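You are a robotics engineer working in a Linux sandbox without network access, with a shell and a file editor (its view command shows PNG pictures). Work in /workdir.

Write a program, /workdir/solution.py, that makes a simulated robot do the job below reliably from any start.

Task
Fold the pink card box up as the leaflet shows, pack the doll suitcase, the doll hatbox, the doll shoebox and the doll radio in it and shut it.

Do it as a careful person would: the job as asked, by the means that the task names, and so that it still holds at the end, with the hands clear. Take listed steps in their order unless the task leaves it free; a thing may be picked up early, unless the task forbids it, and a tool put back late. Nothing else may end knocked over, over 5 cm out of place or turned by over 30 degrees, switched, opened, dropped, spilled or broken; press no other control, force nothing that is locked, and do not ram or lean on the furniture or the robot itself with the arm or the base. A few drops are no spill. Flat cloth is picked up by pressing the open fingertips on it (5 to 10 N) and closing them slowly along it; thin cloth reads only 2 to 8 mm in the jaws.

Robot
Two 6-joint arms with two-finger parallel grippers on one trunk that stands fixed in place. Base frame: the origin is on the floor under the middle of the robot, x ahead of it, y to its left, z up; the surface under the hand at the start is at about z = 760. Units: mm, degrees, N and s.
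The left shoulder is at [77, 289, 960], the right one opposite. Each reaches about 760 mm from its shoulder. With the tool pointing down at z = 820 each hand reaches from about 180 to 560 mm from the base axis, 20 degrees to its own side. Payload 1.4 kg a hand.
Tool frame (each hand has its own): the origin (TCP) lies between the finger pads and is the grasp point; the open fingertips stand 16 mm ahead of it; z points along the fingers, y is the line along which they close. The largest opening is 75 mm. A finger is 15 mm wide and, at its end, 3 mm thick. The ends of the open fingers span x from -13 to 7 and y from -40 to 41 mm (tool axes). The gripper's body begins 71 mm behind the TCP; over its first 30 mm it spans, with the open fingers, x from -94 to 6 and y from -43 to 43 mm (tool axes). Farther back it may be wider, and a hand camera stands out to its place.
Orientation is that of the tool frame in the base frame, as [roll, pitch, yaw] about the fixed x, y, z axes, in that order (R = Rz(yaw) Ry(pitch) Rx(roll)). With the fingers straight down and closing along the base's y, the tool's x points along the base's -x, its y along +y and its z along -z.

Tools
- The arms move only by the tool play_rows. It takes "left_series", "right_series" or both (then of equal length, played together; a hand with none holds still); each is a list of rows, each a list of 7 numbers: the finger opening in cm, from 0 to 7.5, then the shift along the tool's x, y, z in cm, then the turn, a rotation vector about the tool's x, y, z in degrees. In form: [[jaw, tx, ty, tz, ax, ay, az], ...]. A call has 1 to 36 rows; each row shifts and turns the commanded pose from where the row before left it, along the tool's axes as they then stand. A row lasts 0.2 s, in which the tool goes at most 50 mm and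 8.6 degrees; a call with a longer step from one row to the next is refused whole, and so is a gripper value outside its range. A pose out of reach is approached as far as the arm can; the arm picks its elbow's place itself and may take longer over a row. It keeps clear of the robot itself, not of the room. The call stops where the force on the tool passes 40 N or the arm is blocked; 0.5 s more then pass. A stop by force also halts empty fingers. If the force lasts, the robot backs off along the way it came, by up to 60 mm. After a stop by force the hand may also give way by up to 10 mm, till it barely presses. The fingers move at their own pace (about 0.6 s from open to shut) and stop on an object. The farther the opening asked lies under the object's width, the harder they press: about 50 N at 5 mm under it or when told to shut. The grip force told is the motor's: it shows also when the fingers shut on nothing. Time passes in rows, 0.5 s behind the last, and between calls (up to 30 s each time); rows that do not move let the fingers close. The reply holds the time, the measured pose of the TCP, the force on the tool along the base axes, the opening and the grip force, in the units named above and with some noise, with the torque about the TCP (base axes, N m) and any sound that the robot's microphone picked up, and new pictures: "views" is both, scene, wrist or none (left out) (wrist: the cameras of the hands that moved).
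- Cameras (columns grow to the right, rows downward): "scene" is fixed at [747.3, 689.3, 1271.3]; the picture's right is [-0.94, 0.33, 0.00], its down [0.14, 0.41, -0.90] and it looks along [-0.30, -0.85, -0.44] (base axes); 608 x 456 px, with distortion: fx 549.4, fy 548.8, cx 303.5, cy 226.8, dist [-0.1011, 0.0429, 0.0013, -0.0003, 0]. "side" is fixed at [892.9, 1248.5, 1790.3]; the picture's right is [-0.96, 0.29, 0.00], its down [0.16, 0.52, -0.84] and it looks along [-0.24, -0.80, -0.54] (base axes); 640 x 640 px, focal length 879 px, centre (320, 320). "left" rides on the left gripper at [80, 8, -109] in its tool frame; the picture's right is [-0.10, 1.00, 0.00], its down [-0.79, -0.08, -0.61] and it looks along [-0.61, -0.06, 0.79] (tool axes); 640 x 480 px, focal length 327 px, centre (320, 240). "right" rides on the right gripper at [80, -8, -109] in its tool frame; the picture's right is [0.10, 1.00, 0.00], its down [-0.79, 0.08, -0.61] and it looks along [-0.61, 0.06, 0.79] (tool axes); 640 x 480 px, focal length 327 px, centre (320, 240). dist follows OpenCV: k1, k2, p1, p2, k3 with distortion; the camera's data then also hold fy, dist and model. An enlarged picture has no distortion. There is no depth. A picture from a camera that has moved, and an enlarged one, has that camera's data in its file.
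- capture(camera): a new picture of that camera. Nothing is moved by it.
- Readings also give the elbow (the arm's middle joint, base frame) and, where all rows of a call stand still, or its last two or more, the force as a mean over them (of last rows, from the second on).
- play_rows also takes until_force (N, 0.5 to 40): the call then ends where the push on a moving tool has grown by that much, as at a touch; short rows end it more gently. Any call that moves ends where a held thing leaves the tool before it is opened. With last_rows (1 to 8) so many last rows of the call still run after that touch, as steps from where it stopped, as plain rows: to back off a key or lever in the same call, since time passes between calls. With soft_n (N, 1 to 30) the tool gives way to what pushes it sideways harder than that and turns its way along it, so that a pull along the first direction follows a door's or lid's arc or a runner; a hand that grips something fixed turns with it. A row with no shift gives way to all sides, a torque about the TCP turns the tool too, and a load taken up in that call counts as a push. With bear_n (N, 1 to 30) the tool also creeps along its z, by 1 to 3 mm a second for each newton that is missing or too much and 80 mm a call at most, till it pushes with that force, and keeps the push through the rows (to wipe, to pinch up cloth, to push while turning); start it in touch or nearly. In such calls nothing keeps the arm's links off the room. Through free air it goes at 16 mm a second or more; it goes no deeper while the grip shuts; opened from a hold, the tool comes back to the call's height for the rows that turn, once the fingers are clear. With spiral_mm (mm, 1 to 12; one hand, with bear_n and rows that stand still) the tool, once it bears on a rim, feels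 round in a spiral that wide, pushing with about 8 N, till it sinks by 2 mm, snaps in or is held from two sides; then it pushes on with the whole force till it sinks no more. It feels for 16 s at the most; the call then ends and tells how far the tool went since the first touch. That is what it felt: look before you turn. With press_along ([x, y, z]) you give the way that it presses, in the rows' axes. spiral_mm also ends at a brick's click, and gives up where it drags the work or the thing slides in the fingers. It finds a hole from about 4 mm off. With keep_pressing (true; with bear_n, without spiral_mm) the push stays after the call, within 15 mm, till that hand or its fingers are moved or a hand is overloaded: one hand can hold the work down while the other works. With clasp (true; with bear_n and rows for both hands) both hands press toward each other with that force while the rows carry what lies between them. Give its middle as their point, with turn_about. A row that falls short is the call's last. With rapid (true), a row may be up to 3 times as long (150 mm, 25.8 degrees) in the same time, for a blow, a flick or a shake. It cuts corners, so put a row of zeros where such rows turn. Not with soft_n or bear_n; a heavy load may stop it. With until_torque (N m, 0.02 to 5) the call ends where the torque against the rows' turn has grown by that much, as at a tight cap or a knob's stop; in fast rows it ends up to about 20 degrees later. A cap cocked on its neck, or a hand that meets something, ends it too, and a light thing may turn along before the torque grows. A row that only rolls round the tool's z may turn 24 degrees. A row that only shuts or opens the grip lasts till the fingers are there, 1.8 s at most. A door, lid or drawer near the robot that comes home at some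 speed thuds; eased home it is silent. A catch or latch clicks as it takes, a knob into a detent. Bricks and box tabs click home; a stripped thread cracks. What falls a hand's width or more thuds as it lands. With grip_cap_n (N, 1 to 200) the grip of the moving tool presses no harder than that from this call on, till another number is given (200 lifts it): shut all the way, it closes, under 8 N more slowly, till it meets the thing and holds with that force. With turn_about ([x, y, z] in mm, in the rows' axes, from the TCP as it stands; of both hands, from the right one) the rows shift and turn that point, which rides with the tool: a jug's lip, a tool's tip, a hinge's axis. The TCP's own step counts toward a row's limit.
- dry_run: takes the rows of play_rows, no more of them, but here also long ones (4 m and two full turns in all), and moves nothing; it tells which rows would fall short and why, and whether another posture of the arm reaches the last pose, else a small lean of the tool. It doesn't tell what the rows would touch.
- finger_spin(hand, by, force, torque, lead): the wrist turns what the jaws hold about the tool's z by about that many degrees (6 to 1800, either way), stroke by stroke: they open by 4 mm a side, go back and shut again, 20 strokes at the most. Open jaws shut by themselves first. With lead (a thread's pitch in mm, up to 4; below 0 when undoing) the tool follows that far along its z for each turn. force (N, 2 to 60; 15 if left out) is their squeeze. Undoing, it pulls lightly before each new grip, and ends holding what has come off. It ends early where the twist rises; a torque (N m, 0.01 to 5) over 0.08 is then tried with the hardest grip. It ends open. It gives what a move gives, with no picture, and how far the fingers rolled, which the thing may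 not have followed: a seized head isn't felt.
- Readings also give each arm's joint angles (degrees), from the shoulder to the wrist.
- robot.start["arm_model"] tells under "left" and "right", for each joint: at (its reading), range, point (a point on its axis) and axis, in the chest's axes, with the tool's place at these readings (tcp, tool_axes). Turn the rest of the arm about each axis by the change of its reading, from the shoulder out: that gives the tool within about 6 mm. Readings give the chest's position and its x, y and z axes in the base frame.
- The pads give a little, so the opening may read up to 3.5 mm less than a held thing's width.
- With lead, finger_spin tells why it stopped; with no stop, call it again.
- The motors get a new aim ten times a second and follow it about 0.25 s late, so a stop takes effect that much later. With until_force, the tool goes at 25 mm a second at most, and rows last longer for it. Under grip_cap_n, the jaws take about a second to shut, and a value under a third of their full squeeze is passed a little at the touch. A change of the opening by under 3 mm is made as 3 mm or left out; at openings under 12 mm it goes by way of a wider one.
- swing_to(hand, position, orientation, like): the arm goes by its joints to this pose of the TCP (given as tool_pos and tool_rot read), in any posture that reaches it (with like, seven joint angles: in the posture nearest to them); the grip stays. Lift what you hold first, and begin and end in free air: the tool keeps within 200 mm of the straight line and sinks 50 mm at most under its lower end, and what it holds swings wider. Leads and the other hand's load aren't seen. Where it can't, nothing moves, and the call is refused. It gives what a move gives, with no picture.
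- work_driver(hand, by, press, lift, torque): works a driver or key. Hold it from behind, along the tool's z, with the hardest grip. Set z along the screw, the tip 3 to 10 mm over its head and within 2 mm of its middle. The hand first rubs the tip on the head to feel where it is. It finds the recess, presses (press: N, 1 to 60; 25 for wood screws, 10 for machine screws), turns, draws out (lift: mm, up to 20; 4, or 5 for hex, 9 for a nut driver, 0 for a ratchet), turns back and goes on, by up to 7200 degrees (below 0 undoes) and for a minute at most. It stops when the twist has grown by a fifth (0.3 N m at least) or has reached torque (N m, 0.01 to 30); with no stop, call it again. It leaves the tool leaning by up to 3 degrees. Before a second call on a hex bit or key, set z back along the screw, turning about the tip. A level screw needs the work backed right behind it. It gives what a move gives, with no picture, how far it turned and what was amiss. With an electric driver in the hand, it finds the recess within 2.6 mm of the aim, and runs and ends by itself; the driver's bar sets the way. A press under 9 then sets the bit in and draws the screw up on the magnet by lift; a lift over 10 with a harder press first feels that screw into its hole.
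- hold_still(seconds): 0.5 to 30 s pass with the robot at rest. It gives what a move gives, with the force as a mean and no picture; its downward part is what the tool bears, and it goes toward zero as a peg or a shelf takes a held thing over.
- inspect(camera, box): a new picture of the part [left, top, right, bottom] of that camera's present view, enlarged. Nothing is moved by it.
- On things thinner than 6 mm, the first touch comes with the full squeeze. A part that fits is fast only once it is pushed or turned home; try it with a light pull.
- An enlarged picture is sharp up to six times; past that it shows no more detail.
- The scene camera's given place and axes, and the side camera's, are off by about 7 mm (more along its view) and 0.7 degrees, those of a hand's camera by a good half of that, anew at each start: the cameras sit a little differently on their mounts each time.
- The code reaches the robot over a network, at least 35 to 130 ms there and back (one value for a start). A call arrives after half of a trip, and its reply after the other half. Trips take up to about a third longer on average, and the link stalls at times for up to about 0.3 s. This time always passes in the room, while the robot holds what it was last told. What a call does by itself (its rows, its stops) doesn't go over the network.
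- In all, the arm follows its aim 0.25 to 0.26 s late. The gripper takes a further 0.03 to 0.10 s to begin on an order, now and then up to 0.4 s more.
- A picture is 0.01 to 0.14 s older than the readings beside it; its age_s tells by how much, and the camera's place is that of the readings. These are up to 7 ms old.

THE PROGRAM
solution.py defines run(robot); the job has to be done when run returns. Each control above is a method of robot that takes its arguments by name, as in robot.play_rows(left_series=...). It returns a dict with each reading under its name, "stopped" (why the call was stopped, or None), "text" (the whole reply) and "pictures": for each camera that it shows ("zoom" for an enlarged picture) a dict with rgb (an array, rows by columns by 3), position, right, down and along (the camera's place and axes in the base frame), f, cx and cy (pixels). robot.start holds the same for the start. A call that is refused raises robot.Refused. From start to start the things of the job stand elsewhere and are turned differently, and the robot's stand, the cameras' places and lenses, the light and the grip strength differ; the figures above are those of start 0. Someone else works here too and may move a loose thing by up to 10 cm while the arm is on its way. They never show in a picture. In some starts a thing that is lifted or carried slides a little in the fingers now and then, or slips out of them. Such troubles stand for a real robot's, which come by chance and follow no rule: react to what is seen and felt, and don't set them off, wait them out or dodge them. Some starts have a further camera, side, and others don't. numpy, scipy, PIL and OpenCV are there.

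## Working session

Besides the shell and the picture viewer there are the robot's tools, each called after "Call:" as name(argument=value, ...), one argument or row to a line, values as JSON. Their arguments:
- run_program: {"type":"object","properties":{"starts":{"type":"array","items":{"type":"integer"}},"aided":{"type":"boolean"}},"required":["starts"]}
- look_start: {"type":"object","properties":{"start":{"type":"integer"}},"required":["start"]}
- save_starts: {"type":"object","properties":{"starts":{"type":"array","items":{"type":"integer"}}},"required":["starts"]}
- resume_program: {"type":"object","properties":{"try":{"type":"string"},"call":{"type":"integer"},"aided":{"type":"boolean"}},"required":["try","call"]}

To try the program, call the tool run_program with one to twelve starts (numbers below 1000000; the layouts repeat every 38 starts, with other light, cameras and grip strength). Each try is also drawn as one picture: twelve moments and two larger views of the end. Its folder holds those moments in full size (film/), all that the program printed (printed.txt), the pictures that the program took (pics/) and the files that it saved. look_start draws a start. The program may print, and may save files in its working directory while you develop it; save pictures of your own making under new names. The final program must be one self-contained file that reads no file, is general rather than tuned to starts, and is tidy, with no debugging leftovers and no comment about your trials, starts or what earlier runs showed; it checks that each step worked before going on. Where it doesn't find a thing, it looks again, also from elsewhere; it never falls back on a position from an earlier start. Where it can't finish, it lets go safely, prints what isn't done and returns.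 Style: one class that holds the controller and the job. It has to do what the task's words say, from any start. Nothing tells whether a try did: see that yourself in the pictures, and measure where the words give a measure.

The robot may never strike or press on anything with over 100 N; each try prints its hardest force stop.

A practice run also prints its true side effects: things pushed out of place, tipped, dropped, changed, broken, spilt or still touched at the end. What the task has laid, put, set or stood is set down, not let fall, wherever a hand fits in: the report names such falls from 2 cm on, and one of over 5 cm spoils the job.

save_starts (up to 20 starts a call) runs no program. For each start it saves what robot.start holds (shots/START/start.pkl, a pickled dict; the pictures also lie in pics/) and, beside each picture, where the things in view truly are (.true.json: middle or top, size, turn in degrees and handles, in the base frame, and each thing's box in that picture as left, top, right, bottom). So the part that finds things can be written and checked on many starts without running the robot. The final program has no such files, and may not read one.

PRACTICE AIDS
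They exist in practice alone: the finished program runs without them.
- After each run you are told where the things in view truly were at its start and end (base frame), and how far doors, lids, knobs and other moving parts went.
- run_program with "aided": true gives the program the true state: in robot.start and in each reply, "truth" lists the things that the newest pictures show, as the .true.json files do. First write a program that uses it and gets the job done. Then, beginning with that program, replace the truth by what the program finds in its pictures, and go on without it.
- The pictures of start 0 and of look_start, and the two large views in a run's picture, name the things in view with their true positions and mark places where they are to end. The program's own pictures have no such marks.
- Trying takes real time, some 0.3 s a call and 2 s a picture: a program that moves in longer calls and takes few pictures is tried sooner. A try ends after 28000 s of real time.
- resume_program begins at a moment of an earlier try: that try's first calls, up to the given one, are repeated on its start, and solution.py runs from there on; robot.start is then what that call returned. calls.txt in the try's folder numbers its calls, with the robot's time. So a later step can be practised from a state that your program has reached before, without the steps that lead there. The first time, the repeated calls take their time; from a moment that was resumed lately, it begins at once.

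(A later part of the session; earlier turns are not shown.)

Call:
run_program(
  starts=[239,261,237,240,243,244,247,248,249,250,258],
  aided=true,
)

```text
start 239: the program ran to its end; ended at 2168 s after 1683 calls; force stops 0; side effects: none; picture: runs/089_start239/film.png
truly, at the start (base frame, mm): pink card box middle [263.0, -172.0, 761.0], turned -161.0 degrees; doll suitcase middle [465.0, 8.0, 773.0], turned 46.0 degrees; pink card box inside top [264.0, -174.0, 763.0], turned -161.0 degrees; doll hatbox middle [531.0, 72.0, 773.0], turned 42.0 degrees; doll shoebox middle [407.0, 72.0, 773.0], turned 35.0 degrees; doll radio middle [476.0, 133.0, 772.0], turned 48.0 degrees; pink card box left side middle [377.0, -133.0, 761.0], turned to 0.0 degrees (shut 90.0, open 0.0); pink card box front wall middle [232.0, -82.0, 761.0], turned to -0.0 degrees (shut 90.0, open 0.0); pink card box back wall middle [294.0, -263.0, 761.0], turned to -0.0 degrees (shut 90.0, open 0.0); pink card box left front ear middle [346.0, -41.0, 761.0], turned to -0.0 degrees (shut 90.0, open 0.0); pink card box wall top middle [223.0, -56.0, 761.0], turned to -0.0 degrees (shut 90.0, open 0.0); pink card box left back ear middle [408.0, -224.0, 761.0], turned to 0.0 degrees (shut 90.0, open 0.0); pink card box inner wall middle [215.0, -31.0, 761.0], turned to 0.0 degrees (shut 90.0, open 0.0); pink card box right side middle [149.0, -212.0, 761.0], turned to 0.0 degrees (shut 90.0, open 0.0); twist tie middle [474.0, -173.0, 764.0], turned -135.0 degrees; pink card box right front ear middle [118.0, -119.0, 761.0], turned to -0.0 degrees (shut 90.0, open 0.0)
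truly, at the end (base frame, mm): pink card box middle [303.0, -165.0, 761.0], turned -3.0 degrees; doll suitcase middle [276.0, -179.0, 772.0], turned -159.0 degrees; pink card box inside top [303.0, -163.0, 763.0], turned -3.0 degrees; doll hatbox middle [350.0, -184.0, 772.0], turned -63.0 degrees; doll shoebox middle [353.0, -129.0, 772.0], turned -15.0 degrees; doll radio middle [256.0, -132.0, 771.0], turned -165.0 degrees; pink card box wall top middle [299.0, -233.0, 810.0], turned to 82.0 degrees (shut 90.0, open 0.0); red dress doll right leg middle [203.0, -545.0, 858.0], turned to 66.0 degrees (shut 0.0, open 90.0); pink card box front wall middle [299.0, -237.0, 786.0], turned to 89.5 degrees (shut 90.0, open 0.0); pink card box inner wall middle [300.0, -230.0, 787.0], turned to 97.1 degrees (shut 90.0, open 0.0); pink card box lid flap middle [300.0, -225.0, 787.0], turned to 86.0 degrees (shut 90.0, open 0.0); pink card box left front ear middle [233.0, -230.0, 785.0], turned to 89.6 degrees (shut 90.0, open 0.0); red dress doll left leg middle [207.0, -545.0, 837.0], turned to 25.0 degrees (shut 0.0, open 90.0); pink card box lid middle [303.0, -158.0, 808.0], turned to 93.7 degrees (shut 90.0, open 0.0); red dress doll middle [213.0, -579.0, 858.0], turned -141.0 degrees; toy swing middle [211.0, -566.0, 865.0], turned -125.0 degrees
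truly, parts that move: pink card box left side turns from 90 (shut) to 0 (open) degrees: 0 at the start, 0 to 161.6 on the way, 91.2 at the end; pink card box front wall turns from 90 (shut) to 0 (open) degrees: -0 at the start, -0 to 90.7 on the way, 89.5 at the end; pink card box back wall turns from 90 (shut) to 0 (open) degrees: -0 at the start, -2.7 to 90.6 on the way, 87.5 at the end; pink card box left front ear turns from 90 (shut) to 0 (open) degrees: -0 at the start, -78.9 to 172 on the way, 89.6 at the end; pink card box wall top turns from 90 (shut) to 0 (open) degrees: -0 at the start, -0 to 92.1 on the way, 82 at the end; pink card box left back ear turns from 90 (shut) to 0 (open) degrees: 0 at the start, -78.9 to 172 on the way, 89.8 at the end; pink card box inner wall turns from 90 (shut) to 0 (open) degrees: 0 at the start, 0 to 108.4 on the way, 97.1 at the end; pink card box right side turns from 90 (shut) to 0 (open) degrees: 0 at the start, 0 to 146.5 on the way, 91.1 at the end
the box is folded, packed and shut
t=2168 real 4744 cpu 497

start 261: the program ran to its end; ended at 1322 s after 756 calls; force stops 0; side effects: none; picture: runs/089_start261/film.png
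truly, at the start (base frame, mm): pink card box middle [340.0, -101.0, 761.0], turned -162.0 degrees; doll suitcase middle [494.0, 196.0, 773.0], turned -100.0 degrees; pink card box inside top [341.0, -102.0, 763.0], turned -162.0 degrees; doll hatbox middle [475.0, 107.0, 773.0], turned -104.0 degrees; doll shoebox middle [577.0, 175.0, 773.0], turned -111.0 degrees; doll radio middle [554.0, 86.0, 772.0], turned -98.0 degrees; pink card box right side middle [226.0, -138.0, 761.0], turned to 0.0 degrees (shut 90.0, open 0.0); pink card box front wall middle [311.0, -10.0, 761.0], turned to -0.0 degrees (shut 90.0, open 0.0); pink card box back wall middle [370.0, -192.0, 761.0], turned to -0.0 degrees (shut 90.0, open 0.0); pink card box wall top middle [303.0, 16.0, 761.0], turned to -0.0 degrees (shut 90.0, open 0.0); pink card box right front ear middle [196.0, -45.0, 761.0], turned to -0.0 degrees (shut 90.0, open 0.0); pink card box right back ear middle [255.0, -228.0, 761.0], turned to 0.0 degrees (shut 90.0, open 0.0); pink card box left side middle [455.0, -64.0, 761.0], turned to 0.0 degrees (shut 90.0, open 0.0); pink card box inner wall middle [294.0, 42.0, 761.0], turned to 0.0 degrees (shut 90.0, open 0.0); pink card box left front ear middle [425.0, 29.0, 761.0], turned to -0.0 degrees (shut 90.0, open 0.0); pink card box left back ear middle [484.0, -155.0, 761.0], turned to 0.0 degrees (shut 90.0, open 0.0)
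truly, at the end (base frame, mm): doll suitcase middle [494.0, 196.0, 773.0], turned -101.0 degrees; doll hatbox middle [475.0, 107.0, 773.0], turned -105.0 degrees; doll shoebox middle [577.0, 175.0, 773.0], turned -112.0 degrees; doll radio middle [554.0, 86.0, 772.0], turned -99.0 degrees; red dress doll right leg middle [274.0, -474.0, 858.0], turned to 66.0 degrees (shut 0.0, open 90.0); red dress doll middle [284.0, -508.0, 858.0], turned -141.0 degrees; red dress doll head middle [288.0, -529.0, 870.0], turned to 0.3 degrees (shut 0.0, open 50.0); red dress doll left leg middle [278.0, -474.0, 837.0], turned to 25.0 degrees (shut 0.0, open 90.0); toy swing middle [282.0, -495.0, 865.0], turned -125.0 degrees; swing seat middle [280.0, -483.0, 829.0], turned to 5.1 degrees (shut 0.0, open 45.0)
truly, parts that move: pink card box right side turns from 90 (shut) to 0 (open) degrees: 0 at the start, 0 to 155.9 on the way, 88.3 at the end; pink card box front wall turns from 90 (shut) to 0 (open) degrees: -0 at the start, -0 to 2.1 on the way, -0 at the end; pink card box back wall turns from 90 (shut) to 0 (open) degrees: -0 at the start, -0 to 13.6 on the way, 0.2 at the end; pink card box wall top turns from 90 (shut) to 0 (open) degrees: -0 at the start, -0 to 0.1 on the way, 0.1 at the end; pink card box right front ear turns from 90 (shut) to 0 (open) degrees: -0 at the start, -62.4 to 172 on the way, 92.5 at the end; pink card box right back ear turns from 90 (shut) to 0 (open) degrees: 0 at the start, -53.4 to 172 on the way, 93.3 at the end; pink card box left side turns from 90 (shut) to 0 (open) degrees: 0 at the start, 0 to 161.7 on the way, 90.7 at the end; pink card box inner wall turns from 90 (shut) to 0 (open) degrees: 0 at the start, 0 to 0 on the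 way, -0 at the end
the right arm would fall short: row 10, 11 (row 10: the arm would meet the robot's body; short by 5.0 mm and 2.0 degrees; no clear posture reaches the last pose from here; it does with the tool turned by [-15.0, 0.0, -2.0] degrees about the base axes)
the box isn't as it was
the arms find no free way
the box isn't to be made out
the box isn't to be made out
the box isn't to be made out
the box isn't to be made out
Traceback (most recent call last):
  File "solution.py", line 2698, in go
    try: self.work()
         ~~~~~~~~~^^
  File "solution.py", line 2549, in work
    self.look(**{name: self.angle(name) for name in self.unsure})
    ~~~~~~~~~^^^^^^^^^^^^^^^^^^^^^^^^^^^^^^^^^^^^^^^^^^^^^^^^^^^^
  File "solution.py", line 1480, in look
    pictures += self.survey(1 + count)
                ~~~~~~~~~~~^^^^^^^^^^^
  File "solution.py", line 1281, in survey
    return [self.shoot(name) for name in self.outlooks(count)]
                                         ~~~~~~~~~~~~~^^^^^^^
  File "solution.py", line 1272, in outlooks
    best = (sight @ worth * fresh * np.exp(-np.linalg.norm(q - self.reading(hand), axis=1) / 250)).argmax()
ValueError: attempt to get argmax of an empty sequence

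t=1322 real 2876 cpu 309

start 237: the program ran to its end; ended at 1793 s after 1355 calls; force stops 0; side effects: none; picture: runs/089_start237/film.png
truly, at the start (base frame, mm): pink card box middle [283.0, -105.0, 761.0], turned -130.0 degrees; doll suitcase middle [558.0, 211.0, 773.0], turned -136.0 degrees; pink card box inside top [284.0, -106.0, 763.0], turned -130.0 degrees; doll hatbox middle [491.0, 149.0, 773.0], turned -140.0 degrees; doll shoebox middle [614.0, 145.0, 773.0], turned -147.0 degrees; doll radio middle [543.0, 86.0, 772.0], turned -134.0 degrees; pink card box front wall middle [210.0, -43.0, 761.0], turned to -0.0 degrees (shut 90.0, open 0.0); pink card box wall top middle [189.0, -25.0, 761.0], turned to -0.0 degrees (shut 90.0, open 0.0); pink card box right side middle [205.0, -197.0, 761.0], turned to 0.0 degrees (shut 90.0, open 0.0); pink card box inner wall middle [168.0, -8.0, 761.0], turned to -0.0 degrees (shut 90.0, open 0.0); pink card box back wall middle [356.0, -166.0, 761.0], turned to -0.0 degrees (shut 90.0, open 0.0); pink card box right front ear middle [131.0, -134.0, 761.0], turned to -0.0 degrees (shut 90.0, open 0.0); pink card box left front ear middle [286.0, 50.0, 761.0], turned to -0.0 degrees (shut 90.0, open 0.0); pink card box left side middle [361.0, -12.0, 761.0], turned to 0.0 degrees (shut 90.0, open 0.0); pink card box right back ear middle [278.0, -258.0, 761.0], turned to 0.0 degrees (shut 90.0, open 0.0); pink card box left back ear middle [433.0, -73.0, 761.0], turned to 0.0 degrees (shut 90.0, open 0.0)
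truly, at the end (base frame, mm): pink card box middle [376.0, -60.0, 761.0], turned -1.0 degrees; doll suitcase middle [424.0, -49.0, 772.0], turned -101.0 degrees; pink card box inside top [376.0, -58.0, 763.0], turned -1.0 degrees; doll hatbox middle [330.0, -83.0, 772.0], turned -10.0 degrees; doll shoebox middle [334.0, -29.0, 772.0], turned 15.0 degrees; doll radio middle [380.0, -41.0, 771.0], turned 77.0 degrees; red dress doll right leg middle [310.0, -439.0, 858.0], turned to 66.0 degrees (shut 0.0, open 90.0); red dress doll head middle [323.0, -493.0, 870.0], turned to 0.3 degrees (shut 0.0, open 50.0); red dress doll middle [320.0, -473.0, 858.0], turned -141.0 degrees; red dress doll left leg middle [314.0, -438.0, 837.0], turned to 25.0 degrees (shut 0.0, open 90.0); toy swing middle [318.0, -459.0, 865.0], turned -125.0 degrees; swing seat middle [315.0, -448.0, 829.0], turned to 5.1 degrees (shut 0.0, open 45.0); pink card box wall top middle [375.0, -129.0, 810.0], turned to 83.6 degrees (shut 90.0, open 0.0); pink card box left front ear middle [308.0, -128.0, 785.0], turned to 89.6 degrees (shut 90.0, open 0.0); pink card box front wall middle [375.0, -132.0, 786.0], turned to 89.4 degrees (shut 90.0, open 0.0); pink card box lid flap middle [375.0, -120.0, 791.0], turned to 87.6 degrees (shut 90.0, open 0.0)
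truly, parts that move: pink card box front wall turns from 90 (shut) to 0 (open) degrees: -0 at the start, -0.1 to 91 on the way, 89.4 at the end; pink card box wall top turns from 90 (shut) to 0 (open) degrees: -0 at the start, -0 to 98.4 on the way, 83.6 at the end; pink card box right side turns from 90 (shut) to 0 (open) degrees: 0 at the start, 0 to 159.6 on the way, 91.6 at the end; pink card box inner wall turns from 90 (shut) to 0 (open) degrees: -0 at the start, -0 to 109.6 on the way, 95.5 at the end; pink card box back wall turns from 90 (shut) to 0 (open) degrees: -0 at the start, -1.1 to 90.6 on the way, 87.3 at the end; pink card box right front ear turns from 90 (shut) to 0 (open) degrees: -0 at the start, -74.2 to 172 on the way, 89.6 at the end; pink card box left front ear turns from 90 (shut) to 0 (open) degrees: -0 at the start, -78.9 to 172 on the way, 89.6 at the end; pink card box left side turns from 90 (shut) to 0 (open) degrees: 0 at the start, 0 to 161.7 on the way, 91.3 at the end
the box isn't as it was
the box is folded, packed and shut
t=1793 real 4293 cpu 345

start 240: the program ran to its end; ended at 3458 s after 2331 calls; force stops 0; side effects: gift on the floor; doll hatbox on the floor; doll shoebox on the floor; picture: runs/089_start240/film.png
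truly, at the start (base frame, mm): pink card box middle [400.0, -126.0, 761.0], turned -142.0 degrees; doll suitcase middle [666.0, 217.0, 773.0], turned -141.0 degrees; pink card box inside top [401.0, -127.0, 763.0], turned -142.0 degrees; doll hatbox middle [594.0, 160.0, 773.0], turned -145.0 degrees; doll shoebox middle [716.0, 147.0, 773.0], turned -152.0 degrees; doll radio middle [641.0, 93.0, 772.0], turned -139.0 degrees; pink card box right front ear middle [245.0, -124.0, 761.0], turned to -0.0 degrees (shut 90.0, open 0.0); pink card box front wall middle [341.0, -50.0, 761.0], turned to -0.0 degrees (shut 90.0, open 0.0); pink card box wall top middle [324.0, -29.0, 761.0], turned to -0.0 degrees (shut 90.0, open 0.0); pink card box right side middle [305.0, -200.0, 761.0], turned to 0.0 degrees (shut 90.0, open 0.0); pink card box inner wall middle [307.0, -8.0, 761.0], turned to 0.0 degrees (shut 90.0, open 0.0); pink card box right back ear middle [364.0, -275.0, 761.0], turned to 0.0 degrees (shut 90.0, open 0.0); pink card box left front ear middle [434.0, 26.0, 761.0], turned to -0.0 degrees (shut 90.0, open 0.0); pink card box back wall middle [459.0, -201.0, 761.0], turned to -0.0 degrees (shut 90.0, open 0.0); pink card box left side middle [495.0, -51.0, 761.0], turned to 0.0 degrees (shut 90.0, open 0.0); red dress doll right leg middle [381.0, -439.0, 858.0], turned to 66.0 degrees (shut 0.0, open 90.0)
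truly, at the end (base frame, mm): pink card box middle [432.0, 155.0, 1.0], turned -178.0 degrees; doll suitcase middle [371.0, 200.0, 27.0], turned 14.0 degrees; pink card box inside top [432.0, 153.0, 3.0], turned -178.0 degrees; doll hatbox middle [10.0, 383.0, 9.0], turned -69.0 degrees; doll shoebox middle [191.0, 174.0, 9.0], turned -17.0 degrees; doll radio middle [369.0, 153.0, 11.0], turned 5.0 degrees; red dress doll right arm middle [388.0, -468.0, 876.0], turned to 45.5 degrees (shut 0.0, open 170.0); red dress doll right leg middle [381.0, -439.0, 858.0], turned to 66.0 degrees (shut 0.0, open 90.0); red dress doll middle [391.0, -473.0, 858.0], turned -141.0 degrees; red dress doll head middle [394.0, -493.0, 870.0], turned to 0.3 degrees (shut 0.0, open 50.0); red dress doll left leg middle [384.0, -438.0, 837.0], turned to 25.0 degrees (shut 0.0, open 90.0); toy swing middle [389.0, -459.0, 865.0], turned -125.0 degrees; red dress doll left arm middle [375.0, -479.0, 849.0], turned to 44.2 degrees (shut 0.0, open 170.0); swing seat middle [386.0, -448.0, 829.0], turned to 5.1 degrees (shut 0.0, open 45.0); doll shoe middle [178.0, -501.0, 773.0], turned -135.0 degrees; big doll right leg middle [265.0, -553.0, 772.0], turned to 0.7 degrees (shut 0.0, open 90.0)
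truly, parts that move: pink card box right front ear turns from 90 (shut) to 0 (open) degrees: -0 at the start, -78.9 to 172 on the way, 89.6 at the end; pink card box front wall turns from 90 (shut) to 0 (open) degrees: -0 at the start, -0 to 90.8 on the way, 89.4 at the end; pink card box wall top turns from 90 (shut) to 0 (open) degrees: -0 at the start, -0 to 97.5 on the way, 93 at the end; pink card box right side turns from 90 (shut) to 0 (open) degrees: 0 at the start, 0 to 161.6 on the way, 91.1 at the end; pink card box inner wall turns from 90 (shut) to 0 (open) degrees: 0 at the start, 0 to 109.5 on the way, 86.2 at the end; pink card box right back ear turns from 90 (shut) to 0 (open) degrees: 0 at the start, -78.9 to 172 on the way, 93.2 at the end; pink card box left front ear turns from 90 (shut) to 0 (open) degrees: -0 at the start, -78.9 to 172 on the way, 89.6 at the end; pink card box back wall turns from 90 (shut) to 0 (open) degrees: -0 at the start, -2 to 91.4 on the way, 30.3 at the end
the left arm was stopped: stopped in row 9 (left hand): the held thing left the tool; the commanded pose is now the measured one
the shoebox was not in its place
the fingers missed the shoebox
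the left arm was stopped: stopped in row 8 (left hand): the held thing left the tool; the commanded pose is now the measured one
the right arm would fall short: row 15 (row 15: the arm would meet the robot's body; short by 6.0 mm and 0.0 degrees; no clear posture reaches the last pose from here; it does with the tool turned by [-11.0, 9.0, 3.0] degrees about the base axes)
the right arm would fall short: row 1, 2, 3, 6, 7, 8, 9 (row 1: the arm would meet the robot's body; short by 6.0 mm and 0.0 degrees; another posture of the arm reaches the last pose)
the right arm would fall short: row 2, 3 (row 2: the arm would meet the robot's body; short by 21.0 mm and 0.0 degrees; another posture of the arm reaches the last pose)
the right arm would fall short: row 3, 4, 5, 6, 7, 8, 9, 10, 11, 12, 13, 14, 15, 16, 18, 19, 20, 21, 22 (row 3: the arm would meet the robot's body; short by 4.0 mm and 1.0 degrees; another posture of the arm reaches the last pose)
the hand finds no footing on the lid
the box has no place where the arms reach it
the box isn't as it was
the left arm would fall short: row 1, 3, 7, 8, 12, 14, 15, 16, 17, 23, 25, 27, 30, 31 (row 1: the arm would meet the other arm; short by 3.0 mm and 1.0 degrees; another posture of the arm reaches the last pose)
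the box isn't to be made out
the box isn't to be made out
the box isn't to be made out
the box isn't to be made out
the box isn't to be made out
Traceback (most recent call last):
  File "solution.py", line 2698, in go
    try: self.work()
         ~~~~~~~~~^^
  File "solution.py", line 2549, in work
    self.look(**{name: self.angle(name) for name in self.unsure})
    ~~~~~~~~~^^^^^^^^^^^^^^^^^^^^^^^^^^^^^^^^^^^^^^^^^^^^^^^^^^^^
  File "solution.py", line 1480, in look
    pictures += self.survey(1 + count)
                ~~~~~~~~~~~^^^^^^^^^^^
  File "solution.py", line 1281, in survey
    return [self.shoot(name) for name in self.outlooks(count)]
                                         ~~~~~~~~~~~~~^^^^^^^
  File "solution.py", line 1272, in outlooks
    best = (sight @ worth * fresh * np.exp(-np.linalg.norm(q - self.reading(hand), axis=1) / 250)).argmax()
ValueError: attempt to get argmax of an empty sequence

t=3458 real 6217 cpu 802

start 243: the program ran to its end; ended at 1654 s after 1255 calls; force stops 0; side effects: none; picture: runs/089_start243/film.png
truly, at the start (base frame, mm): pink card box middle [370.0, -212.0, 761.0], turned -112.0 degrees; doll suitcase middle [651.0, 198.0, 773.0], turned -125.0 degrees; pink card box inside top [371.0, -212.0, 763.0], turned -112.0 degrees; doll hatbox middle [596.0, 124.0, 773.0], turned -129.0 degrees; doll shoebox middle [718.0, 143.0, 773.0], turned -136.0 degrees; doll radio middle [659.0, 72.0, 772.0], turned -123.0 degrees; pink card box left front ear middle [324.0, -64.0, 761.0], turned to -0.0 degrees (shut 90.0, open 0.0); pink card box front wall middle [281.0, -176.0, 761.0], turned to -0.0 degrees (shut 90.0, open 0.0); pink card box wall top middle [255.0, -166.0, 761.0], turned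 to -0.0 degrees (shut 90.0, open 0.0); pink card box inner wall middle [230.0, -156.0, 761.0], turned to 0.0 degrees (shut 90.0, open 0.0); pink card box left side middle [414.0, -99.0, 761.0], turned to 0.0 degrees (shut 90.0, open 0.0); pink card box left back ear middle [503.0, -135.0, 761.0], turned to 0.0 degrees (shut 90.0, open 0.0); pink card box right front ear middle [235.0, -288.0, 761.0], turned to -0.0 degrees (shut 90.0, open 0.0); pink card box back wall middle [459.0, -247.0, 761.0], turned to -0.0 degrees (shut 90.0, open 0.0); pink card box right side middle [325.0, -324.0, 761.0], turned to 0.0 degrees (shut 90.0, open 0.0); pink card box right back ear middle [414.0, -359.0, 761.0], turned to 0.0 degrees (shut 90.0, open 0.0)
truly, at the end (base frame, mm): pink card box middle [394.0, -59.0, 761.0], turned -171.0 degrees; doll suitcase middle [340.0, -48.0, 772.0], turned 97.0 degrees; pink card box inside top [394.0, -61.0, 763.0], turned -171.0 degrees; doll hatbox middle [443.0, -81.0, 772.0], turned 178.0 degrees; doll shoebox middle [439.0, -26.0, 772.0], turned -171.0 degrees; doll radio middle [356.0, -98.0, 771.0], turned 175.0 degrees; red dress doll right leg middle [345.0, -474.0, 858.0], turned to 66.0 degrees (shut 0.0, open 90.0); red dress doll left leg middle [349.0, -474.0, 837.0], turned to 25.0 degrees (shut 0.0, open 90.0); red dress doll head middle [359.0, -529.0, 870.0], turned to 0.3 degrees (shut 0.0, open 50.0); toy swing middle [353.0, -495.0, 865.0], turned -125.0 degrees; swing seat middle [351.0, -483.0, 829.0], turned to 5.1 degrees (shut 0.0, open 45.0); pink card box right back ear middle [337.0, -138.0, 785.0], turned to 90.0 degrees (shut 90.0, open 0.0); pink card box back wall middle [405.0, -131.0, 786.0], turned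 to 87.5 degrees (shut 90.0, open 0.0); pink card box right lid wing middle [305.0, -78.0, 790.0], turned to 96.3 degrees (shut 90.0, open 0.0); doll shoe middle [143.0, -537.0, 773.0], turned -135.0 degrees; pink card box right side middle [299.0, -75.0, 786.0], turned to 91.6 degrees (shut 90.0, open 0.0)
truly, parts that move: pink card box left front ear turns from 90 (shut) to 0 (open) degrees: -0 at the start, -78.9 to 172 on the way, 89.6 at the end; pink card box front wall turns from 90 (shut) to 0 (open) degrees: -0 at the start, -0 to 90.9 on the way, 89.5 at the end; pink card box wall top turns from 90 (shut) to 0 (open) degrees: -0 at the start, -0 to 98.1 on the way, 80.5 at the end; pink card box inner wall turns from 90 (shut) to 0 (open) degrees: 0 at the start, 0 to 109.7 on the way, 98.5 at the end; pink card box left side turns from 90 (shut) to 0 (open) degrees: 0 at the start, 0 to 161.7 on the way, 91.1 at the end; pink card box left back ear turns from 90 (shut) to 0 (open) degrees: 0 at the start, -78.9 to 172 on the way, 90.1 at the end; pink card box right front ear turns from 90 (shut) to 0 (open) degrees: -0 at the start, -78.9 to 172 on the way, 89.6 at the end; pink card box back wall turns from 90 (shut) to 0 (open) degrees: -0 at the start, -2.3 to 90.6 on the way, 87.5 at the end
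the box is folded, packed and shut
t=1654 real 3902 cpu 297

start 244: the program ran to its end; ended at 974 s after 652 calls; force stops 0; side effects: gift on the floor; picture: runs/089_start244/film.png
truly, at the start (base frame, mm): pink card box middle [486.0, -212.0, 761.0], turned -103.0 degrees; doll suitcase middle [535.0, 246.0, 773.0], turned -158.0 degrees; pink card box inside top [487.0, -212.0, 763.0], turned -103.0 degrees; doll hatbox middle [449.0, 215.0, 773.0], turned -162.0 degrees; doll shoebox middle [561.0, 165.0, 773.0], turned -169.0 degrees; doll radio middle [474.0, 137.0, 772.0], turned -156.0 degrees; pink card box inner wall middle [339.0, -179.0, 761.0], turned to -0.0 degrees (shut 90.0, open 0.0); pink card box wall top middle [365.0, -185.0, 761.0], turned to -0.0 degrees (shut 90.0, open 0.0); pink card box left front ear middle [417.0, -73.0, 761.0], turned to -0.0 degrees (shut 90.0, open 0.0); pink card box front wall middle [392.0, -191.0, 761.0], turned to -0.0 degrees (shut 90.0, open 0.0); pink card box left side middle [512.0, -94.0, 761.0], turned to 0.0 degrees (shut 90.0, open 0.0); pink card box right front ear middle [364.0, -308.0, 761.0], turned to -0.0 degrees (shut 90.0, open 0.0); pink card box right side middle [459.0, -330.0, 761.0], turned to 0.0 degrees (shut 90.0, open 0.0); pink card box left back ear middle [605.0, -115.0, 761.0], turned to 0.0 degrees (shut 90.0, open 0.0); pink card box back wall middle [579.0, -233.0, 761.0], turned to -0.0 degrees (shut 90.0, open 0.0); pink card box right back ear middle [552.0, -350.0, 761.0], turned to 0.0 degrees (shut 90.0, open 0.0)
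truly, at the end (base frame, mm): pink card box middle [199.0, 323.0, 2.0], turned -118.0 degrees; doll suitcase middle [536.0, 246.0, 773.0], turned -159.0 degrees; pink card box inside top [200.0, 322.0, 3.0], turned -118.0 degrees; doll hatbox middle [448.0, 215.0, 773.0], turned -163.0 degrees; doll shoebox middle [562.0, 164.0, 773.0], turned -169.0 degrees; doll radio middle [487.0, 121.0, 772.0], turned -124.0 degrees
truly, parts that move: pink card box inner wall turns from 90 (shut) to 0 (open) degrees: -0 at the start, -0.6 to -0 on the way, -0.6 at the end; pink card box wall top turns from 90 (shut) to 0 (open) degrees: -0 at the start, -0.8 to 0.1 on the way, -0.8 at the end; pink card box left front ear turns from 90 (shut) to 0 (open) degrees: -0 at the start, -73.7 to 172 on the way, 92.3 at the end; pink card box front wall turns from 90 (shut) to 0 (open) degrees: -0 at the start, -0.1 to 45.7 on the way, 2.4 at the end; pink card box left side turns from 90 (shut) to 0 (open) degrees: 0 at the start, 0 to 161.1 on the way, 75.2 at the end; pink card box right front ear turns from 90 (shut) to 0 (open) degrees: -0 at the start, -78.9 to 172 on the way, 92.3 at the end; pink card box right side turns from 90 (shut) to 0 (open) degrees: 0 at the start, 0 to 161.5 on the way, 78.3 at the end; pink card box left back ear turns from 90 (shut) to 0 (open) degrees: 0 at the start, -78.9 to 166.8 on the way, 88.3 at the end
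self.advance(to_do())
    ~~~~~~~~~~~~^^^^^^^^^
  File "solution.py", line 2680, in advance
    try: super().advance(groups)
         ~~~~~~~~~~~~~~~^^^^^^^^
  File "solution.py", line 2514, in advance
    step.action(step.moves(self), step.tries)
    ~~~~~~~~~~~^^^^^^^^^^^^^^^^^^^^^^^^^^^^^^
  File "solution.py", line 1805, in set_ajar
    self.look(**{move.name: 10})
    ~~~~~~~~~^^^^^^^^^^^^^^^^^^^
  File "solution.py", line 1480, in look
    pictures += self.survey(1 + count)
                ~~~~~~~~~~~^^^^^^^^^^^
  File "solution.py", line 1281, in survey
    return [self.shoot(name) for name in self.outlooks(count)]
                                         ~~~~~~~~~~~~~^^^^^^^
  File "solution.py", line 1272, in outlooks
    best = (sight @ worth * fresh * np.exp(-np.linalg.norm(q - self.reading(hand), axis=1) / 250)).argmax()
ValueError: attempt to get argmax of an empty sequence

t=974 real 2542 cpu 233

start 247: the program ran to its end; ended at 1866 s after 1340 calls; force stops 0; side effects: none; picture: runs/089_start247/film.png
truly, at the start (base frame, mm): pink card box middle [339.0, -216.0, 761.0], turned -120.0 degrees; doll suitcase middle [564.0, 72.0, 773.0], turned -44.0 degrees; pink card box inside top [340.0, -216.0, 763.0], turned -120.0 degrees; doll hatbox middle [628.0, 6.0, 773.0], turned -48.0 degrees; doll shoebox middle [628.0, 129.0, 773.0], turned -55.0 degrees; doll radio middle [689.0, 61.0, 772.0], turned -42.0 degrees; pink card box front wall middle [256.0, -167.0, 761.0], turned to -0.0 degrees (shut 90.0, open 0.0); pink card box wall top middle [232.0, -153.0, 761.0], turned to -0.0 degrees (shut 90.0, open 0.0); pink card box left front ear middle [315.0, -62.0, 761.0], turned to -0.0 degrees (shut 90.0, open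 0.0); pink card box inner wall middle [209.0, -140.0, 761.0], turned to -0.0 degrees (shut 90.0, open 0.0); pink card box left side middle [400.0, -111.0, 761.0], turned to 0.0 degrees (shut 90.0, open 0.0); pink card box right front ear middle [194.0, -271.0, 761.0], turned to -0.0 degrees (shut 90.0, open 0.0); pink card box back wall middle [422.0, -264.0, 761.0], turned to -0.0 degrees (shut 90.0, open 0.0); pink card box right side middle [278.0, -320.0, 761.0], turned to 0.0 degrees (shut 90.0, open 0.0); pink card box left back ear middle [482.0, -160.0, 761.0], turned to 0.0 degrees (shut 90.0, open 0.0); pink card box right back ear middle [360.0, -368.0, 761.0], turned to 0.0 degrees (shut 90.0, open 0.0)
truly, at the end (base frame, mm): pink card box middle [397.0, -132.0, 761.0], turned -161.0 degrees; doll suitcase middle [352.0, -139.0, 772.0], turned -47.0 degrees; pink card box inside top [398.0, -133.0, 763.0], turned -161.0 degrees; doll hatbox middle [454.0, -143.0, 772.0], turned -64.0 degrees; doll shoebox middle [431.0, -93.0, 772.0], turned -150.0 degrees; doll radio middle [355.0, -136.0, 789.0], turned -50.0 degrees; red dress doll right leg middle [345.0, -545.0, 858.0], turned to 66.0 degrees (shut 0.0, open 90.0); red dress doll right arm middle [353.0, -574.0, 876.0], turned to 45.5 degrees (shut 0.0, open 170.0); red dress doll left leg middle [349.0, -544.0, 837.0], turned to 25.0 degrees (shut 0.0, open 90.0); red dress doll middle [355.0, -579.0, 858.0], turned -141.0 degrees; pink card box right back ear middle [355.0, -219.0, 785.0], turned to 89.8 degrees (shut 90.0, open 0.0); toy swing middle [353.0, -565.0, 865.0], turned -125.0 degrees; swing seat middle [351.0, -554.0, 829.0], turned to 5.1 degrees (shut 0.0, open 45.0); red dress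 doll head middle [359.0, -599.0, 870.0], turned to 0.3 degrees (shut 0.0, open 50.0); pink card box right lid wing middle [313.0, -166.0, 791.0], turned to 94.2 degrees (shut 90.0, open 0.0); pink card box right side middle [307.0, -164.0, 786.0], turned to 91.6 degrees (shut 90.0, open 0.0)
truly, parts that move: pink card box front wall turns from 90 (shut) to 0 (open) degrees: -0 at the start, -0 to 90.9 on the way, 89.5 at the end; pink card box wall top turns from 90 (shut) to 0 (open) degrees: -0 at the start, -0 to 97.8 on the way, 82 at the end; pink card box left front ear turns from 90 (shut) to 0 (open) degrees: -0 at the start, -78.9 to 172 on the way, 89.6 at the end; pink card box inner wall turns from 90 (shut) to 0 (open) degrees: -0 at the start, -0 to 108.7 on the way, 97.1 at the end; pink card box left side turns from 90 (shut) to 0 (open) degrees: 0 at the start, 0 to 161.6 on the way, 91.3 at the end; pink card box right front ear turns from 90 (shut) to 0 (open) degrees: -0 at the start, -78.9 to 172 on the way, 89.6 at the end; pink card box back wall turns from 90 (shut) to 0 (open) degrees: -0 at the start, -1.2 to 90.6 on the way, 87.4 at the end; pink card box right side turns from 90 (shut) to 0 (open) degrees: 0 at the start, 0 to 161.6 on the way, 91.6 at the end
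the left arm was stopped: stopped in row 8 (left hand): the held thing left the tool; the commanded pose is now the measured one
the box is folded, packed and shut
t=1866 real 4318 cpu 322

start 248: the program ran to its end; ended at 1642 s after 1121 calls; force stops 0; side effects: none; picture: runs/089_start248/film.png
truly, at the start (base frame, mm): pink card box middle [492.0, -173.0, 761.0], turned -115.0 degrees; doll suitcase middle [424.0, 81.0, 773.0], turned 13.0 degrees; pink card box inside top [493.0, -173.0, 763.0], turned -115.0 degrees; doll hatbox middle [514.0, 99.0, 773.0], turned 9.0 degrees; doll shoebox middle [410.0, 165.0, 773.0], turned 2.0 degrees; doll radio middle [501.0, 180.0, 772.0], turned 15.0 degrees; pink card box inner wall middle [356.0, -108.0, 761.0], turned to -0.0 degrees (shut 90.0, open 0.0); pink card box wall top middle [380.0, -120.0, 761.0], turned to -0.0 degrees (shut 90.0, open 0.0); small white tray middle [462.0, 132.0, 765.0], turned 9.0 degrees; pink card box front wall middle [405.0, -132.0, 761.0], turned to -0.0 degrees (shut 90.0, open 0.0); pink card box right front ear middle [352.0, -240.0, 761.0], turned to -0.0 degrees (shut 90.0, open 0.0); pink card box left front ear middle [455.0, -22.0, 761.0], turned to -0.0 degrees (shut 90.0, open 0.0); pink card box right side middle [440.0, -282.0, 761.0], turned to 0.0 degrees (shut 90.0, open 0.0); pink card box left side middle [543.0, -63.0, 761.0], turned to 0.0 degrees (shut 90.0, open 0.0); doll bed middle [690.0, 170.0, 791.0], turned -90.0 degrees; pink card box back wall middle [578.0, -214.0, 761.0], turned to -0.0 degrees (shut 90.0, open 0.0)
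truly, at the end (base frame, mm): pink card box middle [697.0, -82.0, 764.0], turned 100.0 degrees; doll suitcase middle [424.0, 81.0, 773.0], turned 13.0 degrees; pink card box inside top [695.0, -82.0, 766.0], turned 100.0 degrees; doll hatbox middle [514.0, 99.0, 773.0], turned 9.0 degrees; doll shoebox middle [410.0, 165.0, 773.0], turned 2.0 degrees; doll radio middle [501.0, 180.0, 772.0], turned 15.0 degrees; pink card box lid flap middle [433.0, -131.0, 776.0], turned to 37.6 degrees (shut 90.0, open 0.0); pink card box left lid wing middle [527.0, -207.0, 780.0], turned to 91.8 degrees (shut 90.0, open 0.0)
truly, parts that move: pink card box inner wall turns from 90 (shut) to 0 (open) degrees: -0 at the start, -0 to 108.3 on the way, 98.8 at the end; pink card box wall top turns from 90 (shut) to 0 (open) degrees: -0 at the start, -0 to 97.5 on the way, 80.3 at the end; pink card box front wall turns from 90 (shut) to 0 (open) degrees: -0 at the start, -0 to 90.8 on the way, 89.5 at the end; pink card box right front ear turns from 90 (shut) to 0 (open) degrees: -0 at the start, -78.9 to 172 on the way, 89.6 at the end; pink card box left front ear turns from 90 (shut) to 0 (open) degrees: -0 at the start, -78.9 to 172 on the way, 89.6 at the end; pink card box right side turns from 90 (shut) to 0 (open) degrees: 0 at the start, 0 to 161.6 on the way, 91.3 at the end; pink card box left side turns from 90 (shut) to 0 (open) degrees: 0 at the start, 0 to 161.5 on the way, 90.9 at the end; pink card box back wall turns from 90 (shut) to 0 (open) degrees: -0 at the start, -1.4 to 2.6 on the way, 0 at the end
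no hand can slide the box on
no hand can slide the box on
no hand can slide the box on
no hand can slide the box on
no hand can slide the box on
no hand can slide the box on
no hand can slide the box on
no hand can slide the box on
no hand can slide the box on
no hand can slide the box on
no hand can slide the box on
no hand can slide the box on
no hand can slide the box on
no hand can slide the box on
no hand can slide the box on
no hand can slide the box on
no hand can slide the box on
too much goes wrong
not done: back wall, suitcase, hatbox, shoebox, radio, lid
t=1642 real 4096 cpu 539

start 249: the program ran to its end; ended at 2112 s after 1611 calls; force stops 1, the hardest at 40 N; side effects: none; picture: runs/089_start249/film.png
truly, at the start (base frame, mm): pink card box middle [314.0, -246.0, 761.0], turned -159.0 degrees; doll suitcase middle [469.0, 117.0, 773.0], turned -125.0 degrees; pink card box inside top [315.0, -247.0, 763.0], turned -159.0 degrees; doll hatbox middle [414.0, 43.0, 773.0], turned -129.0 degrees; doll shoebox middle [536.0, 63.0, 773.0], turned -136.0 degrees; doll radio middle [478.0, -8.0, 772.0], turned -123.0 degrees; pink card box back wall middle [349.0, -335.0, 761.0], turned to -0.0 degrees (shut 90.0, open 0.0); pink card box left side middle [427.0, -202.0, 761.0], turned to 0.0 degrees (shut 90.0, open 0.0); pink card box left back ear middle [461.0, -291.0, 761.0], turned to 0.0 degrees (shut 90.0, open 0.0); pink card box front wall middle [280.0, -156.0, 761.0], turned to -0.0 degrees (shut 90.0, open 0.0); pink card box left front ear middle [392.0, -111.0, 761.0], turned to -0.0 degrees (shut 90.0, open 0.0); twist tie middle [510.0, -209.0, 764.0], turned -135.0 degrees; pink card box lid middle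 [381.0, -419.0, 761.0], turned to 0.0 degrees (shut 90.0, open 0.0); pink card box wall top middle [270.0, -130.0, 761.0], turned to -0.0 degrees (shut 90.0, open 0.0); pink card box right side middle [202.0, -289.0, 761.0], turned to 0.0 degrees (shut 90.0, open 0.0); pink card box right back ear middle [236.0, -377.0, 761.0], turned to 0.0 degrees (shut 90.0, open 0.0)
truly, at the end (base frame, mm): pink card box middle [348.0, -160.0, 761.0], turned 169.0 degrees; doll suitcase middle [396.0, -160.0, 772.0], turned -105.0 degrees; pink card box inside top [347.0, -162.0, 763.0], turned 169.0 degrees; doll hatbox middle [287.0, -181.0, 772.0], turned 126.0 degrees; doll shoebox middle [305.0, -125.0, 772.0], turned 163.0 degrees; doll radio middle [340.0, -181.0, 771.0], turned -110.0 degrees; pink card box back wall middle [334.0, -231.0, 786.0], turned to 87.5 degrees (shut 90.0, open 0.0); pink card box right back ear middle [267.0, -214.0, 785.0], turned to 89.8 degrees (shut 90.0, open 0.0); pink card box lid middle [346.0, -167.0, 808.0], turned to 94.0 degrees (shut 90.0, open 0.0); red dress doll right leg middle [239.0, -580.0, 858.0], turned to 66.0 degrees (shut 0.0, open 90.0); pink card box left back ear middle [402.0, -240.0, 785.0], turned to 89.8 degrees (shut 90.0, open 0.0); red dress doll left leg middle [243.0, -580.0, 837.0], turned to 25.0 degrees (shut 0.0, open 90.0); pink card box right lid wing middle [258.0, -147.0, 790.0], turned to 95.7 degrees (shut 90.0, open 0.0); toy swing middle [247.0, -601.0, 865.0], turned -125.0 degrees; swing seat middle [245.0, -589.0, 829.0], turned to 5.1 degrees (shut 0.0, open 45.0); pink card box right side middle [254.0, -141.0, 786.0], turned to 91.4 degrees (shut 90.0, open 0.0)
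truly, parts that move: pink card box back wall turns from 90 (shut) to 0 (open) degrees: -0 at the start, -2.4 to 90.6 on the way, 87.5 at the end; pink card box left side turns from 90 (shut) to 0 (open) degrees: 0 at the start, 0 to 160.9 on the way, 91.6 at the end; pink card box left back ear turns from 90 (shut) to 0 (open) degrees: 0 at the start, -78 to 172 on the way, 89.8 at the end; pink card box front wall turns from 90 (shut) to 0 (open) degrees: -0 at the start, -0 to 91 on the way, 89.5 at the end; pink card box left front ear turns from 90 (shut) to 0 (open) degrees: -0 at the start, -78.1 to 172 on the way, 89.6 at the end; pink card box lid turns from 90 (shut) to 0 (open) degrees: 0 at the start, -1.1 to 94 on the way, 94 at the end; pink card box wall top turns from 90 (shut) to 0 (open) degrees: -0 at the start, -0 to 97.7 on the way, 79.8 at the end; pink card box right side turns from 90 (shut) to 0 (open) degrees: 0 at the start, 0 to 146.8 on the way, 91.4 at the end
the left arm was stopped: stopped in row 4 (right hand): the force on the tool passed its limit at 40 N (the readings are from after the stop); the commanded pose is now the measured one
the box has no place where the arms reach it
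the box has no place where the arms reach it
the box has no place where the arms reach it
the box has no place where the arms reach it
the box has no place where the arms reach it
the box is folded, packed and shut
t=2112 real 5172 cpu 1027

start 250: the program ran to its end; ended at 1617 s after 1278 calls; force stops 0; side effects: none; picture: runs/089_start250/film.png
truly, at the start (base frame, mm): pink card box middle [421.0, -183.0, 761.0], turned -120.0 degrees; doll suitcase middle [630.0, 100.0, 773.0], turned -37.0 degrees; pink card box inside top [422.0, -184.0, 763.0], turned -120.0 degrees; doll hatbox middle [702.0, 43.0, 773.0], turned -41.0 degrees; doll shoebox middle [686.0, 165.0, 773.0], turned -48.0 degrees; doll radio middle [756.0, 104.0, 772.0], turned -35.0 degrees; pink card box wall top middle [314.0, -122.0, 761.0], turned to -0.0 degrees (shut 90.0, open 0.0); pink card box front wall middle [338.0, -135.0, 761.0], turned to -0.0 degrees (shut 90.0, open 0.0); pink card box inner wall middle [291.0, -108.0, 761.0], turned to 0.0 degrees (shut 90.0, open 0.0); pink card box right front ear middle [276.0, -239.0, 761.0], turned to -0.0 degrees (shut 90.0, open 0.0); pink card box right side middle [361.0, -288.0, 761.0], turned to 0.0 degrees (shut 90.0, open 0.0); pink card box left front ear middle [397.0, -30.0, 761.0], turned to -0.0 degrees (shut 90.0, open 0.0); pink card box left side middle [481.0, -78.0, 761.0], turned to 0.0 degrees (shut 90.0, open 0.0); pink card box back wall middle [504.0, -231.0, 761.0], turned to -0.0 degrees (shut 90.0, open 0.0); pink card box right back ear middle [443.0, -335.0, 761.0], turned to 0.0 degrees (shut 90.0, open 0.0); red dress doll right leg middle [416.0, -474.0, 858.0], turned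 to 66.0 degrees (shut 0.0, open 90.0)
truly, at the end (base frame, mm): pink card box middle [482.0, -47.0, 761.0], turned 177.0 degrees; doll suitcase middle [434.0, -70.0, 772.0], turned -24.0 degrees; pink card box inside top [482.0, -49.0, 763.0], turned 177.0 degrees; doll hatbox middle [459.0, -24.0, 772.0], turned 11.0 degrees; doll shoebox middle [513.0, -75.0, 772.0], turned -162.0 degrees; doll radio middle [431.0, -59.0, 790.0], turned -85.0 degrees; red dress doll right leg middle [416.0, -474.0, 858.0], turned to 66.0 degrees (shut 0.0, open 90.0); red dress doll right arm middle [423.0, -504.0, 876.0], turned to 45.5 degrees (shut 0.0, open 170.0); red dress doll left leg middle [420.0, -474.0, 837.0], turned to 25.0 degrees (shut 0.0, open 90.0); red dress doll middle [426.0, -508.0, 858.0], turned -141.0 degrees; toy swing middle [424.0, -495.0, 865.0], turned -125.0 degrees; red dress doll head middle [429.0, -529.0, 870.0], turned to 0.3 degrees (shut 0.0, open 50.0); red dress doll left arm middle [410.0, -514.0, 849.0], turned to 44.2 degrees (shut 0.0, open 170.0); swing seat middle [421.0, -483.0, 829.0], turned to 5.1 degrees (shut 0.0, open 45.0); doll shoe middle [214.0, -537.0, 773.0], turned -135.0 degrees; doll shoe middle [204.0, -553.0, 773.0], turned -135.0 degrees
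truly, parts that move: pink card box wall top turns from 90 (shut) to 0 (open) degrees: -0 at the start, -0 to 97.4 on the way, 80.1 at the end; pink card box front wall turns from 90 (shut) to 0 (open) degrees: -0 at the start, -0 to 90.9 on the way, 89.5 at the end; pink card box inner wall turns from 90 (shut) to 0 (open) degrees: 0 at the start, 0 to 110.2 on the way, 99 at the end; pink card box right front ear turns from 90 (shut) to 0 (open) degrees: -0 at the start, -78.9 to 172 on the way, 89.6 at the end; pink card box right side turns from 90 (shut) to 0 (open) degrees: 0 at the start, 0 to 161.7 on the way, 91.4 at the end; pink card box left front ear turns from 90 (shut) to 0 (open) degrees: -0 at the start, -78.9 to 172 on the way, 90.1 at the end; pink card box left side turns from 90 (shut) to 0 (open) degrees: 0 at the start, 0 to 161.5 on the way, 91.6 at the end; pink card box back wall turns from 90 (shut) to 0 (open) degrees: -0 at the start, -2.6 to 90.6 on the way, 87.5 at the end
the left arm would fall short: row 3, 4 (row 3: the arm would meet the other arm; short by 14.0 mm and 3.0 degrees; no clear posture reaches the last pose from here; it does with the tool turned by [-5.0, -12.0, 8.0] degrees about the base axes)
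the box is folded, packed and shut
t=1617 real 4029 cpu 295

start 258: the program ran to its end; ended at 1834 s after 1466 calls; force stops 0; side effects: none; picture: runs/089_start258/film.png
truly, at the start (base frame, mm): pink card box middle [444.0, -160.0, 761.0], turned -127.0 degrees; doll suitcase middle [667.0, 185.0, 773.0], turned -129.0 degrees; pink card box inside top [446.0, -161.0, 763.0], turned -127.0 degrees; doll hatbox middle [607.0, 116.0, 773.0], turned -133.0 degrees; doll shoebox middle [730.0, 126.0, 773.0], turned -140.0 degrees; doll radio middle [666.0, 59.0, 772.0], turned -127.0 degrees; pink card box wall top middle [346.0, -87.0, 761.0], turned to -0.0 degrees (shut 90.0, open 0.0); pink card box inner wall middle [324.0, -70.0, 761.0], turned to 0.0 degrees (shut 90.0, open 0.0); pink card box front wall middle [368.0, -103.0, 761.0], turned to -0.0 degrees (shut 90.0, open 0.0); pink card box right front ear middle [294.0, -198.0, 761.0], turned to -0.0 degrees (shut 90.0, open 0.0); pink card box right side middle [372.0, -257.0, 761.0], turned to 0.0 degrees (shut 90.0, open 0.0); pink card box left front ear middle [438.0, -5.0, 761.0], turned to -0.0 degrees (shut 90.0, open 0.0); pink card box left side middle [517.0, -64.0, 761.0], turned to 0.0 degrees (shut 90.0, open 0.0); pink card box back wall middle [521.0, -218.0, 761.0], turned to -0.0 degrees (shut 90.0, open 0.0); pink card box right back ear middle [448.0, -314.0, 761.0], turned to 0.0 degrees (shut 90.0, open 0.0); pink card box left back ear middle [593.0, -121.0, 761.0], turned to 0.0 degrees (shut 90.0, open 0.0)
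truly, at the end (base frame, mm): pink card box middle [488.0, -79.0, 761.0], turned 173.0 degrees; doll suitcase middle [438.0, -92.0, 772.0], turned 96.0 degrees; pink card box inside top [488.0, -81.0, 763.0], turned 173.0 degrees; doll hatbox middle [531.0, -110.0, 772.0], turned 122.0 degrees; doll shoebox middle [536.0, -43.0, 780.0], turned 173.0 degrees; doll radio middle [536.0, -70.0, 771.0], turned 173.0 degrees; red dress doll right leg middle [381.0, -510.0, 858.0], turned to 66.0 degrees (shut 0.0, open 90.0); red dress doll right arm middle [388.0, -539.0, 876.0], turned to 45.5 degrees (shut 0.0, open 170.0); red dress doll left leg middle [384.0, -509.0, 837.0], turned to 25.0 degrees (shut 0.0, open 90.0); red dress doll middle [391.0, -544.0, 858.0], turned -141.0 degrees; toy swing middle [389.0, -530.0, 865.0], turned -125.0 degrees; red dress doll head middle [394.0, -564.0, 870.0], turned to 0.3 degrees (shut 0.0, open 50.0); red dress doll left arm middle [375.0, -550.0, 849.0], turned to 44.2 degrees (shut 0.0, open 170.0); swing seat middle [386.0, -519.0, 829.0], turned to 5.1 degrees (shut 0.0, open 45.0); pink card box right back ear middle [411.0, -138.0, 785.0], turned to 90.0 degrees (shut 90.0, open 0.0); pink card box back wall middle [479.0, -151.0, 786.0], turned to 87.5 degrees (shut 90.0, open 0.0)
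truly, parts that move: pink card box wall top turns from 90 (shut) to 0 (open) degrees: -0 at the start, -0 to 97.4 on the way, 88 at the end; pink card box inner wall turns from 90 (shut) to 0 (open) degrees: 0 at the start, 0 to 109.6 on the way, 91.1 at the end; pink card box front wall turns from 90 (shut) to 0 (open) degrees: -0 at the start, -0 to 90.9 on the way, 89.4 at the end; pink card box right front ear turns from 90 (shut) to 0 (open) degrees: -0 at the start, -78.9 to 172 on the way, 89.6 at the end; pink card box right side turns from 90 (shut) to 0 (open) degrees: 0 at the start, 0 to 161.8 on the way, 91.5 at the end; pink card box left front ear turns from 90 (shut) to 0 (open) degrees: -0 at the start, -78.9 to 172 on the way, 89.6 at the end; pink card box left side turns from 90 (shut) to 0 (open) degrees: 0 at the start, 0 to 161.6 on the way, 91.3 at the end; pink card box back wall turns from 90 (shut) to 0 (open) degrees: -0 at the start, -2.6 to 90.6 on the way, 87.5 at the end
the right arm would fall short: row 1 (row 1: the arm would meet the other arm; short by 5.0 mm and 1.0 degrees; another posture of the arm reaches the last pose)
the left arm would fall short: row 4 (row 4: the arm would meet the other arm; short by 10.0 mm and 1.0 degrees; no clear posture reaches the last pose from here; it does with the tool turned by [-9.0, -12.0, 4.0] degrees about the base axes)
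the box is folded, packed and shut
t=1834 real 4331 cpu 359
```

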